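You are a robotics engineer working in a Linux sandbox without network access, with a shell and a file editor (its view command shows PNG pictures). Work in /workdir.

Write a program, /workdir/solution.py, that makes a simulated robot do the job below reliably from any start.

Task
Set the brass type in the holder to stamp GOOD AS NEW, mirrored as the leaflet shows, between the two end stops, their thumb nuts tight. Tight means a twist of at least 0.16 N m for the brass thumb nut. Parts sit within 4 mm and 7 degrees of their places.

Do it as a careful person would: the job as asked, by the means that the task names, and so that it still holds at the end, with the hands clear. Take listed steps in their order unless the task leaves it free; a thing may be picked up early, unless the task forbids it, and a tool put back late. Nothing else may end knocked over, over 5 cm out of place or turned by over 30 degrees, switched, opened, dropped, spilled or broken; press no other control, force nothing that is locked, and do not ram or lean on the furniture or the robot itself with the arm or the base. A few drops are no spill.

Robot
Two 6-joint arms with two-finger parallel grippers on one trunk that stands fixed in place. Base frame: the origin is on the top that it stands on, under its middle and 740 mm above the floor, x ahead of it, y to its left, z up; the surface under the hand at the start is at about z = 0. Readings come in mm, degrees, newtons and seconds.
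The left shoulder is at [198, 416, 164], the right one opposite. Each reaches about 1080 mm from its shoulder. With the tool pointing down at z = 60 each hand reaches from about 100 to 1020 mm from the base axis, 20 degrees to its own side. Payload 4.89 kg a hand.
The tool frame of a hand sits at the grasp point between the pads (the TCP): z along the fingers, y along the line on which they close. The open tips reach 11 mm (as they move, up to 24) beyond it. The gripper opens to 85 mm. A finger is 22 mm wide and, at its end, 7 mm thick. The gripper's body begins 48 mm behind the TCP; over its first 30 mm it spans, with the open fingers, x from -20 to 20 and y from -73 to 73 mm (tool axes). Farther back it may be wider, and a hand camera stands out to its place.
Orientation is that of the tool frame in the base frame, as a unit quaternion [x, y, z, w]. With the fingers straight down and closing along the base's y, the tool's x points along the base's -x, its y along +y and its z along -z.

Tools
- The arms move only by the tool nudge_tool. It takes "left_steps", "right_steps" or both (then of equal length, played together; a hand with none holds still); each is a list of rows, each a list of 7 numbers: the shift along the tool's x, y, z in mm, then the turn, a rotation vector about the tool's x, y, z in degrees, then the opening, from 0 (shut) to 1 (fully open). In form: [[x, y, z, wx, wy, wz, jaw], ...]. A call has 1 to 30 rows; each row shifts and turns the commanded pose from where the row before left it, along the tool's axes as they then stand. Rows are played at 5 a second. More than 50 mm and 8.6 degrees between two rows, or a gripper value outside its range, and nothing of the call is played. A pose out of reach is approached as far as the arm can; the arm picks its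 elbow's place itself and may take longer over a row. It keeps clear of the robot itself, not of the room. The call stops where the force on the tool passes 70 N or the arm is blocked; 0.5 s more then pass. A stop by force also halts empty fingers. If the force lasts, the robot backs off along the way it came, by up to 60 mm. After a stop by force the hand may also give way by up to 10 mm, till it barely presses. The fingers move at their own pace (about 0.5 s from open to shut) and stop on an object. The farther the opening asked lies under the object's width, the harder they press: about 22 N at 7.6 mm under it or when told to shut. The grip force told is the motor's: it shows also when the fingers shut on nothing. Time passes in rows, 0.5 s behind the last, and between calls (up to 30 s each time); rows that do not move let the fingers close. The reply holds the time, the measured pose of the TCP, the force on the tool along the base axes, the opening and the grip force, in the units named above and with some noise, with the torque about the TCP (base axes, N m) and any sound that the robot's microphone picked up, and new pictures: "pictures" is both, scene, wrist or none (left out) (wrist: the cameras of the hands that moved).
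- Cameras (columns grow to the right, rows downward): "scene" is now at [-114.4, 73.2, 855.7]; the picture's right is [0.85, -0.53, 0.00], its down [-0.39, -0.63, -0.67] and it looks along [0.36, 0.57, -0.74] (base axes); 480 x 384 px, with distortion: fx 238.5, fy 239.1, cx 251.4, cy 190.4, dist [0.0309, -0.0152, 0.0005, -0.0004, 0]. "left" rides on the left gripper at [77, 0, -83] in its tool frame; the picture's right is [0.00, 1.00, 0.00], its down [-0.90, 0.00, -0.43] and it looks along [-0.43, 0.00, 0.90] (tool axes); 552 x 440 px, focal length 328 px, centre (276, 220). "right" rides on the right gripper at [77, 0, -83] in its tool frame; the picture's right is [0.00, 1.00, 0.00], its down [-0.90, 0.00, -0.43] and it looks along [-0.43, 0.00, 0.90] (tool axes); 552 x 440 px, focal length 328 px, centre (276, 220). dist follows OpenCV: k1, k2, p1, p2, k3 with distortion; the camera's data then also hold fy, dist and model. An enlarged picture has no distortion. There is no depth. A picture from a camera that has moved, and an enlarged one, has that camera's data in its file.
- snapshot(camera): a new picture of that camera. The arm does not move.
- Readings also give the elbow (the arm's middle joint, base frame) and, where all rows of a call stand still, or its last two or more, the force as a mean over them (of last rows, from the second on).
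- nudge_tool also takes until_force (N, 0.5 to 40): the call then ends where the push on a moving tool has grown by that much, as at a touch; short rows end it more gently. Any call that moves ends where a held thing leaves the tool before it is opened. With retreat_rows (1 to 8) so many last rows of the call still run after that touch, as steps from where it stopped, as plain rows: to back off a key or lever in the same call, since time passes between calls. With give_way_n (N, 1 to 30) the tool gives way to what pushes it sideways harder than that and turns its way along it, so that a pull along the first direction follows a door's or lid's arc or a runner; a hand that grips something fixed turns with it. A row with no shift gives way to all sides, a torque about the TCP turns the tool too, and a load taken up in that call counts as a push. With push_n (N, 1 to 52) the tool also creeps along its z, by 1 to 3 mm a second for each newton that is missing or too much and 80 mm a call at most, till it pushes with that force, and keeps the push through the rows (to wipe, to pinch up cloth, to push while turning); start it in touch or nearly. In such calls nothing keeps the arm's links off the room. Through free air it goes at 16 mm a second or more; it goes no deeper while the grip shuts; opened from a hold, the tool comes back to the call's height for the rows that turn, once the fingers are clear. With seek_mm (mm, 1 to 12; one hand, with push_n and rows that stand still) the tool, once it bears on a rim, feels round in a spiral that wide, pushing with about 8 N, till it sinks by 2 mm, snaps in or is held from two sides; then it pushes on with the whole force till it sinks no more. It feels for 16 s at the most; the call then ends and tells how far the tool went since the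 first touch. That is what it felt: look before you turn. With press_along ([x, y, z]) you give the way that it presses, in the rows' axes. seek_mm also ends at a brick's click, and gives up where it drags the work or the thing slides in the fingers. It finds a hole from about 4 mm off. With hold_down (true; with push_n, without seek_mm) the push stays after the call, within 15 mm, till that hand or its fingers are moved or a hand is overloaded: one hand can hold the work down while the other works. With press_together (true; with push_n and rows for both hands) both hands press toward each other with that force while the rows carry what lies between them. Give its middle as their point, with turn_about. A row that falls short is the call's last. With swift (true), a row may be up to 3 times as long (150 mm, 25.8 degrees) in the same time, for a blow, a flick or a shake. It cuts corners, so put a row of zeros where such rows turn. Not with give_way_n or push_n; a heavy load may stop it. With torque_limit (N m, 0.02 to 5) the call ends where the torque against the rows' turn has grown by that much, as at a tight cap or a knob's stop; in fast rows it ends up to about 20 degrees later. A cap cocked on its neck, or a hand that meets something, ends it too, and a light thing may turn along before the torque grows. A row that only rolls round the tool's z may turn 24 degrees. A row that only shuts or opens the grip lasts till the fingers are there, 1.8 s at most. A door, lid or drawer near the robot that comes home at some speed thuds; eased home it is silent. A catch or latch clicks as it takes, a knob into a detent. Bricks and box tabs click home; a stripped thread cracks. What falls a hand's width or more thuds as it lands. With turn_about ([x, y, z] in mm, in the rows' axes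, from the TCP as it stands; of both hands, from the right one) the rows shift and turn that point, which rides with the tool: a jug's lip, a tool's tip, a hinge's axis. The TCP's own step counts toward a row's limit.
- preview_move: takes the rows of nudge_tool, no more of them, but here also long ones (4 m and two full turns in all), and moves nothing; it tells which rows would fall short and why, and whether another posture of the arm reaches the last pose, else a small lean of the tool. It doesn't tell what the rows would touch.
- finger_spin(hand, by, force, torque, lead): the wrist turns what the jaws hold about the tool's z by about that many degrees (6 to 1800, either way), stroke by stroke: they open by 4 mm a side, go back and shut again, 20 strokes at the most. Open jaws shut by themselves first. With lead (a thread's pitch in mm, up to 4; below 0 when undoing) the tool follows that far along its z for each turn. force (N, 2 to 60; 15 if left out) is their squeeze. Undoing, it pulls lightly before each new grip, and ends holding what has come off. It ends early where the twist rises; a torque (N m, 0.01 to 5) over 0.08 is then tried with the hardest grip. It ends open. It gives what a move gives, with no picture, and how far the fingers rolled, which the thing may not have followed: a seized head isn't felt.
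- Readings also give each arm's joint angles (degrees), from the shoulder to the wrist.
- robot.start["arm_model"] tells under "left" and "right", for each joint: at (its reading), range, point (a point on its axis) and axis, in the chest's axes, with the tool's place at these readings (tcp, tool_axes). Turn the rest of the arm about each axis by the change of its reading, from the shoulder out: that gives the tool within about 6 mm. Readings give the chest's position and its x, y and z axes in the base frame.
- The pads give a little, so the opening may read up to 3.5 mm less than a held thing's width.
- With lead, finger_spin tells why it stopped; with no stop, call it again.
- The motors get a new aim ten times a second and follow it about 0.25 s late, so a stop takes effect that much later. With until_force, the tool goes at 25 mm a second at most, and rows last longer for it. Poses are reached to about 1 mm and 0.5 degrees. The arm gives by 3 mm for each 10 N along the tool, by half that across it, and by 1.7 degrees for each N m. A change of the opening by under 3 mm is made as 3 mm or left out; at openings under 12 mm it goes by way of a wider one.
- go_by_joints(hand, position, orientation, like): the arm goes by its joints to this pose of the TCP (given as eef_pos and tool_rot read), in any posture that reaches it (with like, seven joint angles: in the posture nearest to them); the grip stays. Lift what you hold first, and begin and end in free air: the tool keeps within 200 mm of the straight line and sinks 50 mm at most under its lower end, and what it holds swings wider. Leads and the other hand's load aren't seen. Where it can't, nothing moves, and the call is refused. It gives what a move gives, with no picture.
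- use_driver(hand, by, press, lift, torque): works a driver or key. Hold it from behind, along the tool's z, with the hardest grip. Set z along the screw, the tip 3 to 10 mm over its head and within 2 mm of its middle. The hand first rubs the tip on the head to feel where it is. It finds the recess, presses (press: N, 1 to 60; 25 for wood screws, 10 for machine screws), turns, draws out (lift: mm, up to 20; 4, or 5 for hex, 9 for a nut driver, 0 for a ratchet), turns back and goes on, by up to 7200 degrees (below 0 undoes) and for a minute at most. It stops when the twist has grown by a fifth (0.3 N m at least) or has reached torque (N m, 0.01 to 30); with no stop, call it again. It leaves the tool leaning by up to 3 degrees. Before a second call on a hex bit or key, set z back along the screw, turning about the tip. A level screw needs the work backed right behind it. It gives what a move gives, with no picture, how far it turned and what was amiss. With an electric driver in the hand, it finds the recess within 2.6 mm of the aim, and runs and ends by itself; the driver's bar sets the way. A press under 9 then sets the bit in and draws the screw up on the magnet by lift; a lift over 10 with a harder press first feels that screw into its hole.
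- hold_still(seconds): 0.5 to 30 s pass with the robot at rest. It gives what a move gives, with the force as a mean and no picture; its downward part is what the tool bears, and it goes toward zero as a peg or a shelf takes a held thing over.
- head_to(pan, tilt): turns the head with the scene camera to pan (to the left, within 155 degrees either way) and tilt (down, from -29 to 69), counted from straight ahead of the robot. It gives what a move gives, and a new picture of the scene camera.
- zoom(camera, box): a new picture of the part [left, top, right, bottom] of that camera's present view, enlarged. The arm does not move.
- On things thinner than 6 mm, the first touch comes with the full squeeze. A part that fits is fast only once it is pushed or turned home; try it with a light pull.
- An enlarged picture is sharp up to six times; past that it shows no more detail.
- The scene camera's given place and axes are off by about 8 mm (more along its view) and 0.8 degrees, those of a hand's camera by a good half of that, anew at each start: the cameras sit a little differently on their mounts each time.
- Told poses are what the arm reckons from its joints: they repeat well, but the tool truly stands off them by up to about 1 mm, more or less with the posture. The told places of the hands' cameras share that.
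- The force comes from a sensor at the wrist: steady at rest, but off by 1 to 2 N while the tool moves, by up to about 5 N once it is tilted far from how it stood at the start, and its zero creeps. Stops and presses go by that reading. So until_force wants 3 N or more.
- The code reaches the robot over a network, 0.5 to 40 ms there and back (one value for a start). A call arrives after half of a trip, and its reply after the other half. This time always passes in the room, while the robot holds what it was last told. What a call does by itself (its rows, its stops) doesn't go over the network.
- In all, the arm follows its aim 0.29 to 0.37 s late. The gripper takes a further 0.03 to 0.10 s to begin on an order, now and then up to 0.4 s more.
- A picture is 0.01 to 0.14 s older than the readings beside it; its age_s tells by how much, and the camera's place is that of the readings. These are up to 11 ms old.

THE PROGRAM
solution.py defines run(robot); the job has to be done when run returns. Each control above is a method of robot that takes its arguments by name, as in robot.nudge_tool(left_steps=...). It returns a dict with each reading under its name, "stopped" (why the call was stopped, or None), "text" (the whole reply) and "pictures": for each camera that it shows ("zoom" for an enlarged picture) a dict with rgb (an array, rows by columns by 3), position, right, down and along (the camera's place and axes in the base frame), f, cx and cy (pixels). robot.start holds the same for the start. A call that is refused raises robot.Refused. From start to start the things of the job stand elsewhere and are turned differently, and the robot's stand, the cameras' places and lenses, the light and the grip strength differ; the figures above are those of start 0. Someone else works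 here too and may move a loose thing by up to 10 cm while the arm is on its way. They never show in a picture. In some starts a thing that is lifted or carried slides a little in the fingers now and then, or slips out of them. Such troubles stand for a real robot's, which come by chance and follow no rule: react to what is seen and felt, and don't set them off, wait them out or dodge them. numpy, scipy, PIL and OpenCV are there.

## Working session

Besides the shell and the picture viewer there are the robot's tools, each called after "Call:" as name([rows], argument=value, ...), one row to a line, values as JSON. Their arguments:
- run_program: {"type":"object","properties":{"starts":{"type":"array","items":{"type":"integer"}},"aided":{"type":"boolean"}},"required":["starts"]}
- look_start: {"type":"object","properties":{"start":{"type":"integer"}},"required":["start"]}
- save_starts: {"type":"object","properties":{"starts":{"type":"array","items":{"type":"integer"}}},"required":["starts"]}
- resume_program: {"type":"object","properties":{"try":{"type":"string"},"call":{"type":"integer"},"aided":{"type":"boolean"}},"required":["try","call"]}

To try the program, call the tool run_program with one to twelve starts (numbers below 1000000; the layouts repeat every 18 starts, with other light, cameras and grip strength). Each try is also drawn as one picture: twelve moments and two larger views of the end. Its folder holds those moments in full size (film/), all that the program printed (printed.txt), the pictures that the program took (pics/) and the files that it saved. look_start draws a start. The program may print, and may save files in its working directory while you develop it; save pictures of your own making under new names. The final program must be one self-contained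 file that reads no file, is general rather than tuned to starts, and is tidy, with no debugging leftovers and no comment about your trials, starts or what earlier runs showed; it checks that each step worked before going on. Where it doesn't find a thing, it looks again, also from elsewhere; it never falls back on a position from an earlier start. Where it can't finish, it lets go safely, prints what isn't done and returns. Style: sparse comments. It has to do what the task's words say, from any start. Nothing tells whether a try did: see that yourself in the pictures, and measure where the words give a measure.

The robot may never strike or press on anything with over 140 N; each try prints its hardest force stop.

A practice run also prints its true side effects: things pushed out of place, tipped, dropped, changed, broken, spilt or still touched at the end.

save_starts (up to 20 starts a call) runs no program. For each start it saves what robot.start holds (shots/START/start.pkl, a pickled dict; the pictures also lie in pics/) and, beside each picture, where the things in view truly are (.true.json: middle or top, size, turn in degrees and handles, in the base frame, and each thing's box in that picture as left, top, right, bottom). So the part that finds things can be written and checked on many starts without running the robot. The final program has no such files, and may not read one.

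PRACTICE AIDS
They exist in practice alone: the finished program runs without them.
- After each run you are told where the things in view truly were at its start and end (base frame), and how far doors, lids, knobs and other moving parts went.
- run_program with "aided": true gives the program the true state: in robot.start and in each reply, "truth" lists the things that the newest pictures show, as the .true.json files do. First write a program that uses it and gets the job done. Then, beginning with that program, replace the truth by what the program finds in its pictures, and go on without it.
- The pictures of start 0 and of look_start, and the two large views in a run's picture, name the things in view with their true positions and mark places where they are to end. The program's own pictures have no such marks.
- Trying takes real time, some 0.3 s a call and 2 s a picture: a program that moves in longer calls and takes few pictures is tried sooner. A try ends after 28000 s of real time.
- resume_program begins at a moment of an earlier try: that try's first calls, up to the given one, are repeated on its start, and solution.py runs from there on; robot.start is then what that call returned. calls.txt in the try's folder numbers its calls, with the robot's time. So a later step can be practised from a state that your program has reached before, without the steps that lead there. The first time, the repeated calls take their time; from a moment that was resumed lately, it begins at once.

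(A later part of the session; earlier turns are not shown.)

```bash
cd /workdir/dev; awk '($1>105 && $1<180) || $1>700' ../runs/027_start108/log.txt | cut -c1-170 | grep -v "check v1[34]"; grep -n finger_spin ../runs/027_start108/calls.txt
```

```text
 106 lower -1.1 [-0.1  0.2 -1.1] [-0.3 -0.8  0.5]
 107 released (259.6,479.5,52.2|90,0.2)
 110 check v40 True stop(259.1,479.8,28.2|2 h11 s0.65) [-0.7  0.2  0.7 -0.   0.   1.8]
 110 FORCED nut flip
 110 == step 1nut
 111 plan left F (350.0,611.1,27.3|-72,-25.0) 35.3 -> (401.8,586.8,24.9|45,55.0) DETOUR
 118 look v41 nut(347.2,619.5,5.9|-102 h11 s1.00) -> nut(347.3,619.5,6.3|-102 h11 s1.00)
 118 plan left F (350.4,610.2,27.3|-72,-25.0) 35.3 -> (402.2,587.2,25.7|45,55.0) DETOUR
 125 took v42 23.3 [-0.2  0.  23.3] s0.94 [ 0.3 -1.1  0.3]
 130 bar left (402.2,587.2,25.7|45,55.0)
 142 released (365.7,607.2,27.0|90,54.9)
 143 plan left F (365.8,630.2,29.8|90,0.0) 35.3 -> (403.1,625.6,24.9|0,55.0) DETOUR
 146 look v45 nut(365.8,626.2,11.7|0 h23 s1.00) -> nut(362.7,625.8,12.0|-182 h23 s1.00)
 146 plan left F (362.8,629.8,30.1|89,0.0) 35.3 -> (403.1,625.6,24.9|0,55.0) DETOUR
 152 took v46 23.3 [-4.4 -0.  18.2] s0.92 [-0.2  0.5  0.3]
 157 bar left (403.1,625.6,24.9|0,55.0)
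 170 released (340.8,587.9,25.8|90,55.1)
 171 plan left F (367.1,539.0,26.8|168,0.0) 35.3 -> (260.5,467.5,59.8|270,0.0) 
 171 bar left (260.5,467.5,59.8|270,0.0)
 171 plan left F (367.1,539.0,26.8|78,0.0) 35.3 -> (260.5,467.5,59.8|90,0.0) 
 175 look v49 nut(367.1,539.0,6.0|-72 h11 s0.83) -> nut(367.7,539.2,7.0|12 h11 s0.98)
 175 plan left F (367.7,539.2,26.8|72,0.0) 35.3 -> (260.5,467.5,59.8|90,0.0) 
 704 lower -0.7 [ 0.2 -0.4 -0.7] [-0.3 -0.4  0.5]
 706 released (259.7,721.2,52.1|90,0.3)
 708 check v100 True stop(260.8,721.7,28.1|-180 h11 s0.48) [ 1.2  0.9  0.6 -0.   0.   0. ]
 708 == step 14nut
 710 plan left F (340.8,600.3,26.8|180,0.0) 35.3 -> (260.8,734.1,59.8|270,0.0) 
 714 look v101 nut(340.8,600.3,5.5|0 h11 s1.00) -> nut(340.7,600.7,6.7|0 h11 s0.93)
 714 plan left F (340.7,600.7,26.8|180,0.0) 35.3 -> (260.8,734.1,59.8|270,0.0) 
 720 took v102 22.6 [-0.8 -0.  21.1] s0.89 [ 0.4 -0.1  0.5]
 736 held [-0. -0. 20.] s0.97 [ 0.8 -0.  -1.1 -0.  -0.9 -0. ]
 736 holder v103 [259.5 601.2   0. ] -0.1 share 0.93 [0.2 0.7 0.  0. ]
 742 lower -3.9 [-0.1 -0.4 -3.9] [-0.6 -0.6 -0.7]
 746 PRINT the nut does not take the thread this way up
 756 released (365.8,601.1,26.6|-90,1.0)
 758 plan left F (355.4,600.7,27.4|180,-25.0) 35.3 -> (365.7,630.9,26.3|90,55.0) DETOUR
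 772 look v105 nut(365.6,600.8,5.5|-180 h11 s1.00) -> nut(365.8,601.3,6.0|-180 h11 s1.00)
 772 plan left F (356.9,601.2,27.4|180,-25.0) 35.3 -> (390.7,631.1,24.9|90,55.0) DETOUR
 779 took v106 23.3 [ 1.2 -0.  23.2] s0.98 [-1.2  0.1  0.5]
 790 released (390.3,630.5,36.0|90,54.6)
 792 plan left F (390.3,654.1,29.8|90,0.0) 35.3 -> (340.6,588.1,24.9|90,55.0) DETOUR
 828 locate v109-112 [390.3 650.1  11.7] nut(390.1,646.9,12.3|-88 h23 s0.95) tilt 90
 828 locate v109-112 [390.3 650.1  11.7] space(388.5,646.8,12.2|-177 h21 s0.37) tilt 91
 828 look v112 nut(390.3,650.1,11.7|-270 h23 s1.00) -> nut(390.1,646.9,12.3|-88 h23 s1.00)
 828 plan left  (390.1,650.9,30.5|90,0.0) 35.3 -> (340.6,588.3,24.8|270,55.0) DETOUR
 828 plan left  (390.1,650.9,30.5|90,0.0) 35.3 -> (340.6,588.3,24.8|270,55.0) DETOUR
 850 look v113 nut(390.1,646.9,12.3|-88 h23 s1.00) -> nut(390.1,646.8,12.6|-89 h23 s1.00)
 850 plan left  (390.1,650.8,30.7|90,0.0) 35.3 -> (340.6,588.3,24.8|270,55.0) DETOUR
 856 took v114 23.3 [-4.3  0.  17.7] s0.96 [-0.1  0.2  0.2]
 875 released (340.6,588.5,25.0|270,55.3)
 876 plan left  (340.6,576.4,26.8|270,0.0) 35.3 -> (260.8,734.1,59.8|270,0.0) 
 880 look v116 nut(340.6,576.4,5.5|90 h11 s1.00) -> nut(341.0,577.2,7.1|18 h11 s0.96)
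 880 plan left  (341.0,577.2,26.8|258,0.0) 35.3 -> (260.8,734.1,59.8|270,0.0) 
 886 took v117 22.9 [-0.3  0.  20.9] s0.96 [0.2 0.2 0.7]
 890 held [ 0.1 -0.  19.7] s0.99 [ 0.4 -0.  -1.2  0.  -0.8  0. ]
 890 holder v118 [259.1 601.2   0. ] -0.1 share 0.94 [-1.5  0.3  0.2 -0. ]
 894 lower 4.2 [-0.3  0.1  4.2] [-0.5 -1.9 -0.3]
 902 STOP stopped in row 3 (left hand): it sank and bears again, or is held from two sides; the commanded pose is now the measured one
 902 seek [259.1 737.2  62.8]
1167 check v119 True nut(259.2,734.0,39.7|-0 h11 s0.92) [-0.  -0.5  1.2 -0.  -0.  -0. ]
1167 PRINT the nut does not get tight
1167 plan left  (259.2,724.3,60.4|270,-25.0) 35.3 -> (340.6,620.5,26.3|270,55.0) DETOUR
1169 look v120 nut(259.3,734.5,38.5|-180 h11 s1.00) -> nut(259.3,734.7,38.9|-180 h11 s1.00)
1169 plan left  (259.2,724.9,59.9|270,-25.0) 35.3 -> (340.6,619.7,25.7|270,55.0) DETOUR
1175 took v121 23.3 [ 0.1  0.  22.4] s0.89 [ 0.  -0.4  0.3]
1176 STOP stopped in row 3 (left hand): the held thing left the tool; the commanded pose is now the measured one
1176 PRINT the nut slipped out of the fingers
1212 locate v130-133 [260.  733.3  35. ] nut(259.3,734.1,39.4|-116 h11 s0.93) tilt 1
1212 locate v130-133 [260.  733.3  35. ] space(259.5,735.5,39.6|-86 h16 s0.36) tilt 90
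1212 search nut [258.9 734.3  71.6] -> nut(259.3,734.1,39.4|-116 h11 s1.00)
1212 plan left  (259.3,734.1,58.8|-86,0.0) 35.3 -> (260.8,734.1,59.8|270,0.0) 
1224 look v134 nut(259.3,734.1,39.4|-116 h11 s1.00) -> nut(259.2,733.9,39.7|-116 h11 s1.00)
1224 plan left  (259.2,733.9,58.8|-86,0.0) 35.3 -> (260.8,734.1,59.8|270,0.0) 
1230 took v135 23.3 [ 0.3 -0.  21.3] s0.73 [-0.   1.6  0.2]
1437 STOP the twist at the wrist rose to the torque asked for
1446 holder v137 [259.6 601.2   0. ] -0.1 share 1.00 [0.6 0.  0.1 0. ]
1446 holder v138 [259.6 600.8   0. ] -0.1 share 0.97 [-0.  -0.4  0.2 -0. ]
1449 holder v139 [260.2 600.4   0. ] -0.0 share 0.98 [ 0.6 -0.3 -0.1  0. ]
1449 holder v140 [260.3 600.4   0. ] -0.1 share 1.00 [ 0.1 -0.  -0.1 -0. ]
1449 end real 1083.8 141
179:179 251.0 s finger_spin
180:180 311.4 s finger_spin
181:181 384.2 s finger_spin
612:612 963.5 s finger_spin
613:613 1023.8 s finger_spin
614:614 1093.9 s finger_spin
615:615 1156.6 s finger_spin
671:671 1296.5 s finger_spin
672:672 1369.1 s finger_spin
673:673 1437.1 s finger_spin
```

```bash
cd /workdir/dev; cat mk.sh; wc -l src/*.py
```

```text
#!/bin/sh
cd /workdir/dev; if [ "$1" = final ]; then cat src/*.py > ../solution.py; else cat src/*.py dbg.py $1 > ../solution.py; fi; python3 -m py_compile ../solution.py; wc -l ../solution.py
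   78 src/a_base.py
  261 src/b_view.py
  238 src/c_arm.py
   85 src/d_holder.py
   78 src/e_calib.py
  371 src/f_parts.py
   82 src/f_search.py
  235 src/g_plan.py
  230 src/h_bench.py
  418 src/i_job.py
 2076 total
```

```bash
cd /workdir/dev; cat src/i_job.py
```

```text
# ---------------------------------------------------------------- the job

NUT_PITCH, NUT_TORQUE = 1.0, 0.25


class Job:
    def __init__(self, robot):
        self.robot = robot
        self.bench = Bench(robot)
        self.planner = Planner(self.bench)
        self.steps = leaflet_steps()
        self.holders = {}
        self.held, self.grip_width = None, 0.0
        self.lost_at = self.missed = None
        self.visits = 0

    @property
    def arm(self):
        return self.bench.arm

    @property
    def holder(self):
        """The holder as the present arm and posture last saw it."""
        return self.holders.get((self.arm.side, self.arm.flipped), self.bench.holder)

    def choose(self, kind):
        """The parts of that kind that are surest."""
        bench = self.bench
        if self.lost_at is not None:
            near, self.lost_at = self.lost_at, None
            bench.search(kind, near)
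        if not bench.candidates(kind):
            bench.survey([kind], STATIONS + FAR_STATIONS)
        if not bench.candidates(kind) and not bench.search(kind, bench.holder.p):
            raise Failed(f"no {kind} was found")
        first, *rest = bench.candidates(kind)
        return [first] + [p for p in rest[:1] if p.sure and not first.fallen]

    def hiding(self, part):
        near = [p for p in self.bench.set_parts() if apart(p, part) < 80]
        return holder_boxes(self.holder) + [Box(p.pose, p.size - 0.5) for p in near]

    def glance(self, part):
        """The part as it is seen now from above it, or None."""
        bench = self.bench
        if part.fallen:
            view, boxes = self.arm.zoom_on(part.pose.p, 80), self.hiding(part)
            fits = (p.fitted(view, (3, 3, 0.5, 0, 0, 5), boxes=boxes) for p in [part] + part.rivals)
            return next((bench.add(seen) for seen in fits if seen.score > 0.3), None)
        for span in (105, 330):
            found = bench.notice(self.arm.zoom_on(part.pose.p, span), [part])
            found = [p for p in found if p.kind == part.kind and p.clear]
            if found:
                seen = min(found, key=lambda p: apart(p, part))
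                seen.eyes = seen.eyes + part.eyes
                return seen
        return None

    def look_at(self, part):
        """The part as it lies now, or None. Where there is doubt, it is looked at from all sides."""
        bench = self.bench
        bench.parts.remove(part)
        seen = self.glance(part)
        if seen:
            agrees = seen.face_up or (apart(seen, part) < 4 and (part.fallen or abs(seen.height - part.height) < 1))
            doubt = part is self.missed or not agrees
        else:
            doubt = part.sure
        located = doubt and bench.look_round(part.kind, (seen or part).pose.p)
        if located:
            return bench.add(located)
        if not seen:
            bench.rejected.append(part)
            self.lost_at = part.pose.p if part.sure else None
        return seen

    def plan(self, parts, place):
        try:
            return self.planner.plan(parts, place)
        except Failed:
            for station in STATIONS:
                self.bench.look_over(station)
            raise

    def way_to(self, plan):
        """The path to above the part, if the robot allows the whole plan."""
        arm, pick = self.arm, plan.grip.pick
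        if abs(arm.width - plan.grip.opening) > 4:
            arm.set_opening(plan.grip.opening)
        path = arm.find_path(above(pick), then=[pick])
        onward = path and arm.path(plan.drop, start=above(pick))
        if onward and arm.allows(path + onward):
            return path
        self.planner.bar(arm, plan.drop if path else pick)
        return None

    def approach(self, place):
        """Brings a hand above a part for the place. Returns the plan and the part, or None to plan anew.
        A grip that is come to again and again without being taken is given up for another."""
        plan, part = self.plan(self.choose(place.kind), place)
        self.bench.use(plan.arm, plan.flipped)
        arm, path = self.arm, self.way_to(plan)
        if not path:
            return None
        self.visits += 1
        if self.visits % 5 == 0:
            self.planner.bar(arm, plan.grip.pick)
            return None
        arm.follow(path)
        part = self.look_at(part)
        if part is None:
            return None
        plan, part = self.plan([part], place)
        there = arm.pose.inv() * above(plan.grip.pick)
        if (plan.arm, plan.flipped) != (arm, arm.flipped) or norm(there.p) > 20 or np.trace(there.R) < 2.6:
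            return None
        return (plan, part) if self.way_to(plan) else None

    def take(self, grip):
        arm, part, pick = self.arm, grip.part, grip.pick
        arm.jaw = grip.opening / 85
        arm.move(pick.shifted(UP * (part.height + 6)))
        seen = part.fitted(arm.zoom_on(part.pose.p, 60), (2, 2, 0.6, 0, 0, 3), boxes=self.hiding(part))
        if seen.score < 0.25:
            raise Failed(f"the {part.kind} has been moved")
        shift = (seen.pose.p - part.pose.p) * [1, 1, 0]
        pick = pick.shifted(shift)
        if norm(shift) > 1:
            arm.move(pick.shifted(UP * (part.height + 3)), settle=1)
        touched = arm.move(pick, step=5, until_force=6)
        if not touched and norm(arm.pose.p - pick.p) > 1.3:
            touched = arm.move(pick, until_force=6)
        if touched or norm(arm.pose.p - pick.p) > 1.8:
            self.planner.bar(arm, pick)
            raise Failed(f"the fingers do not get round the {part.kind}")
        arm.set_opening(0)
        if not grip.width - 4 < arm.width < grip.width + 1.5:
            arm.set_opening(max(grip.opening, arm.width + 6))
            raise Failed(f"the grip on the {part.kind} is wrong")
        self.held = part.moved(Pose(arm.pose.inv()(part.pose.p + shift) * [1, 0, 1], grip.held.pose.R))
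        self.grip_width = arm.width

    def carry(self, motion, *args, **options):
        """Makes a motion and checks that the part is still in the fingers."""
        try:
            return motion(*args, **options)
        finally:
            if self.held and self.arm.width < self.grip_width - 3:
                kind, self.lost_at, self.held = self.held.kind, self.arm.pose(self.held.pose.p), None
                raise Failed(f"the {kind} slipped out of the fingers")

    def carry_to(self, goal):
        self.carry(self.arm.travel, goal, via=self.bench.lane(self.arm.pose.p, goal.p))

    def release(self):
        self.held = None
        self.arm.set_opening(self.grip_width + 9)

    def put_down(self, drop=None, place=None):
        """Stands the held part on the bench, once a new picture shows the spot free."""
        arm, held, planner = self.arm, self.held, self.planner
        hand = arm, arm.flipped
        for _ in range(6):
            drop = drop or (place and planner.useful_drop(hand, held, place)) or planner.plain_drop(hand, held)
            if drop is None:
                break
            spot = drop(held.pose.p) * [1, 1, 0]
            lookout = looking_down_on(spot, yaw_tilt(drop.R)[0])
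            if arm.find_path(lookout, then=[above(drop), drop]):
                self.carry_to(lookout)
                view = arm.snap()
                view.held = [held.box]
                self.bench.notice(view)
                if self.bench.bare(spot):
                    self.carry(arm.travel, drop.shifted(UP * 12))
                    self.carry(arm.move, drop.shifted(-UP * 5), step=1.2, until_force=4)
                    self.bench.add(held.moved(arm.pose * held.pose).settled())
                    self.release()
                    arm.move(above(arm.pose))
                    return
            planner.bar(arm, drop)
            drop = None
        raise Failed(f"there is no free spot for the {held.kind}")

    def refit_holder(self, view, hiding):
        holder = self.holder
        boxes = holder_boxes(holder) + hiding + [Box(holder * p.pose, p.size) for p in self.bench.placed]
        edges = in_sight(view, holder_edges(), holder, boxes)
        off_stud = abs(edges.points[:, 0]) > 5
        end_in_sight = (off_stud & (abs(edges.tangents[:, 0]) > 0.7)).sum() >= 12
        span = np.arange(-2.5, 2.6, 0.5)
        shifts = grid(span, span if end_in_sight else [0], [0])
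        score = edge_score(view, edges.where(off_stud), holder, shifts @ holder.R.T, 0.5) - 0.01 * abs(shifts[:, 1])
        sight = (view, edges.where(off_stud | end_in_sight), lambda x: (adjusted(holder, x), None))
        x, share = fit_edges([sight], np.r_[shifts[score.argmax()], 0], [2, 1.5 if end_in_sight else 0.01, 0.7, 0.4],
                             (1.5, 1.2, 0.8, 0.6))
        if share < 0.35:
            raise Failed("the holder is not clearly seen")
        if share > 0.7:
            self.holders[self.arm.side, self.arm.flipped] = adjusted(holder, x).at_height(0)

    def refit_held(self, view):
        """Allows for the part having slid in the fingers."""
        part = self.held.moved(view.tool * self.held.pose)
        seen = part.fitted(view, (2.5, 0.3, 1.5, 0.3, 5, 0.5), frame=view.tool.R)
        if seen.score < 0.45:
            starts = [part.moved(part.pose.shifted(view.tool.R @ s)) for s in grid([0, 3], [0], [-3, 0, 3, 6, 9])]
            fits = [p.fitted(view, (2.5, 0.3, 1.5, 0.3, 8, 0.5), frame=view.tool.R) for p in starts]
            seen = max(fits + [seen], key=lambda p: p.score - 0.06 * apart(p, part))
        if seen.score < 0.25:
            raise Failed(f"the {part.kind} is not clearly seen in the fingers")
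        self.held = seen.moved(view.tool.inv() * seen.pose)
        if part.kind == "stop" and seen.reversed().fitted(view, frame=view.tool.R).score > seen.score + 0.1:
            self.held = self.held.reversed()
            raise Failed("the stop has its hole at the other end")
        return seen

    def aim(self, place, drop):
        """Looks at the held part and the holder together. Returns the tool's pose that sets it, and where it looked."""
        arm = self.arm
        inward = drop.R[:, 0] @ (self.holder([0, np.sign(place.pose.p[1]) * STUD_Y, 0]) - drop.p)
        lookout = drop.shifted(UP * 34 - drop.R[:, 0] * (0 if place.kind in LINE else 28 - inward))
        if not arm.find_path(lookout):
            lookout = drop.shifted(UP * 34)
        if norm(arm.pose.p[:2] - lookout.p[:2]) > 50:
            self.carry_to(lookout)
        else:
            self.carry(arm.travel, lookout)
        view = arm.zoom_on(arm.pose([12, 0, 35]), 95)
        seen = self.refit_held(view)
        self.refit_holder(view, [seen.box])
        goal = self.holder * place.pose
        goal = goal * Pose(R=rz(90 * round(wrap(seen.pose.yaw - goal.yaw) / 90)))
        return goal * self.held.pose.inv(), lookout

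    def lower(self, tool, rise):
        """Brings the part from that far above the pose down until it bears. Returns how much too high it stands."""
        arm, held = self.arm, self.held
        if room(tool, self.grip_width - 3, self.bench.obstacles(held.moved(tool * held.pose))) < -0.5:
            raise Failed(f"the {held.kind} sits askew in the fingers")
        self.carry(arm.move, tool.shifted(UP * (rise + 8)), settle=1)
        self.carry(arm.move, tool.shifted(UP * (rise + 2)))
        if norm((arm.pose.p - tool.p)[:2]) > 2:
            self.planner.bar(arm, tool)
            raise Failed(f"the {arm.side} arm does not reach the place of the {held.kind}")
        if rise < 10 or not self.carry(arm.move, tool.shifted(UP * 2.5), step=2, settle=1, until_force=11):
            self.carry(arm.move, tool.shifted(-UP * 4), step=0.8, until_force=4)
        return arm.pose.p[2] - tool.p[2]

    def seek(self):
        self.carry(self.arm.play, [self.arm.pose], push_n=9, seek_mm=3)

    def caught(self):
        """Whether the held part resists a light pull."""
        self.arm.rest()
        return bool(self.carry(self.arm.move, self.arm.pose.shifted(UP * 10), step=1.5, until_force=12))

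    def set_block(self, place, drop):
        arm = self.arm
        for attempt in range(3):
            tool, lookout = self.aim(place, drop)
            along = self.holder.R[:, 1]
            gap = 2.5 + attempt if place.kind in LINE else 0.3 * np.sign(place.pose.p[1])
            if self.lower(tool.shifted(along * gap), 23) > 2.5 and place.kind == "stop":
                self.seek()
            if arm.pose.p[2] < tool.p[2] + 2.5:
                break
        else:
            raise Failed(f"the {place.kind} does not go down into its place")
        if place.kind in LINE:
            home = tool.shifted(-along * (0.7 if place.kind == LINE[-1] else 0.0))
            self.carry(arm.move, home.at_height(arm.pose.p[2] + 0.5), step=1, until_force=4)
        self.release()
        arm.move(arm.pose.shifted(UP * 25), settle=0)
        self.check(place, lookout)

    def set_nut(self, place, drop):
        for _ in range(3):
            tool, lookout = self.aim(place, drop)
            on_thread = tool.shifted(UP * 6)
            if self.lower(on_thread, 6) > 3:
                self.seek()
            high = self.arm.pose.p[2] - on_thread.p[2]
            if high < -2.5 and not self.caught():
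                self.held = self.held.reversed()
                raise Failed("the nut does not take the thread this way up")
            if high < 3:
                return self.tighten(place, lookout)
        raise Failed("the nut does not go on its stud")

    def tighten(self, place, lookout):
        arm, self.held = self.arm, None
        for _ in range(4):
            reply = self.robot.finger_spin(hand=arm.side, by=1800, force=20, torque=NUT_TORQUE, lead=NUT_PITCH)
            stopped = arm.read(reply)["stopped"] or ""
            if stopped:
                break
        arm.set_opening(33)
        arm.move(arm.pose.shifted(UP * 25), settle=0)
        self.check(place, lookout)
        if "rose to the torque" not in stopped:
            nut = place.moved(self.holder * place.pose)
            off_thread = not stopped or "shut on nothing" in stopped
            self.bench.add(nut.reversed() if off_thread else nut)
            raise Failed("the nut does not get tight")

    def seated(self, place, view):
        part = place.moved(self.holder * place.pose)
        boxes = [Box(self.holder * p.pose, p.size - 0.5) for p in self.bench.placed if p is not place]
        boxes += holder_boxes(self.holder)
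        seen = part.fitted(view, (1, 3, 1, 0, 0, 3), frame=self.holder.R, boxes=boxes)
        return seen.score > 0.35 and self.in_place(seen, place)

    def in_place(self, part, place):
        offs = [(self.holder * place.pose).inv() * pose for pose in part.twins()]
        most = 20 if place.kind == "nut" else 5
        return any(norm(off.p) < 3.0 and off.R[2, 2] > LEVEL and abs(off.yaw) < most for off in offs)

    def check(self, place, lookout):
        arm, point = self.arm, self.holder(place.pose.p)
        arm.jaw = 33 / 85
        arm.travel(lookout)
        if not self.seated(place, arm.zoom_on(point, 80)):
            found = self.bench.look_round(place.kind, point)
            if found is None:
                self.lost_at = point
            elif not self.in_place(found, place):
                self.bench.add(found)
            else:
                return
            raise Failed(f"the {place.kind} is not in its place")

    def attempt(self, place):
        """One go at the step. Says whether the part is then in its place."""
        plan, part = self.approach(place) or (None, None)
        if plan is None:
            return False
        self.missed, self.visits = part, 0
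        self.take(plan.grip)
        self.bench.parts.remove(part)
        if plan.final and place.kind == "nut" and norm((self.holder(place.pose.p) - part.pose.p)[:2]) < 7:
            self.tighten(place, above(self.arm.pose))
            return True
        self.carry(self.arm.move, above(self.arm.pose))
        if plan.final:
            (self.set_nut if place.kind == "nut" else self.set_block)(place, plan.drop)
        else:
            self.put_down(plan.drop, place)
        return plan.final

    def free_hand(self):
        """Lifts the hand clear, and stands what it holds on the bench."""
        self.carry(self.arm.rise, CARRY_Z)
        if self.held:
            self.put_down()

    def do_step(self, place):
        troubles = 0
        for _ in range(120):
            try:
                self.free_hand()
                if self.attempt(place):
                    return
            except (Failed, self.robot.Refused) as trouble:
                print(trouble)
                troubles += 1
                if troubles % 4 == 0:
                    self.planner.barred.clear()
                if troubles > 20:
                    break
        raise Failed(f"the {place.kind} could not be set")

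    def inspect(self):
        """Looks along the finished line. Returns the letters and nuts that are not seen in their places."""
        unseen = [p for p in self.steps if p.kind in LETTERS or p.kind == "nut"]
        for y, x in itertools.product((70, -70), (0, 30)):
            lookout = overhead(*self.holder([x, y, 0])[:2], 260)
            if any(p.pose.p[1] * y >= 0 for p in unseen) and self.bench.look_from(lookout):
                for view in (self.arm.zoom_on(self.holder([0, y + s, 40]), 90) for s in (-40, 40)):
                    self.refit_holder(view, [])
                    unseen = [p for p in unseen if not self.seated(p, view)]
        return unseen

    def work(self):
        bench = self.bench
        for arm in bench.arms:
            arm.rise(HIGH_Z)
        bench.find_holder()
        bench.survey([p.kind for p in self.steps], STATIONS)
        for place in self.steps:
            self.do_step(place)
            bench.placed.append(place)
            self.planner.barred.clear()
        for place in self.inspect():
            print(f"the last look does not show the {place.kind} in its place")

    def give_up(self, trouble):
        print(f"{trouble}; not set:", ", ".join(p.kind for p in self.steps if p not in self.bench.placed) or "nothing")
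        for _ in range(3):
            try:
                self.free_hand()
                break
            except (Failed, self.robot.Refused) as more:
                print(more)
        if self.held:
            self.arm.move(self.arm.pose.at_height(15), step=3, until_force=5)
            self.release()
        self.arm.rise(CARRY_Z + 50)


def run(robot):
    job = Job(robot)
    try:
        job.work()
    except (Failed, robot.Refused) as trouble:
        job.give_up(trouble)
```

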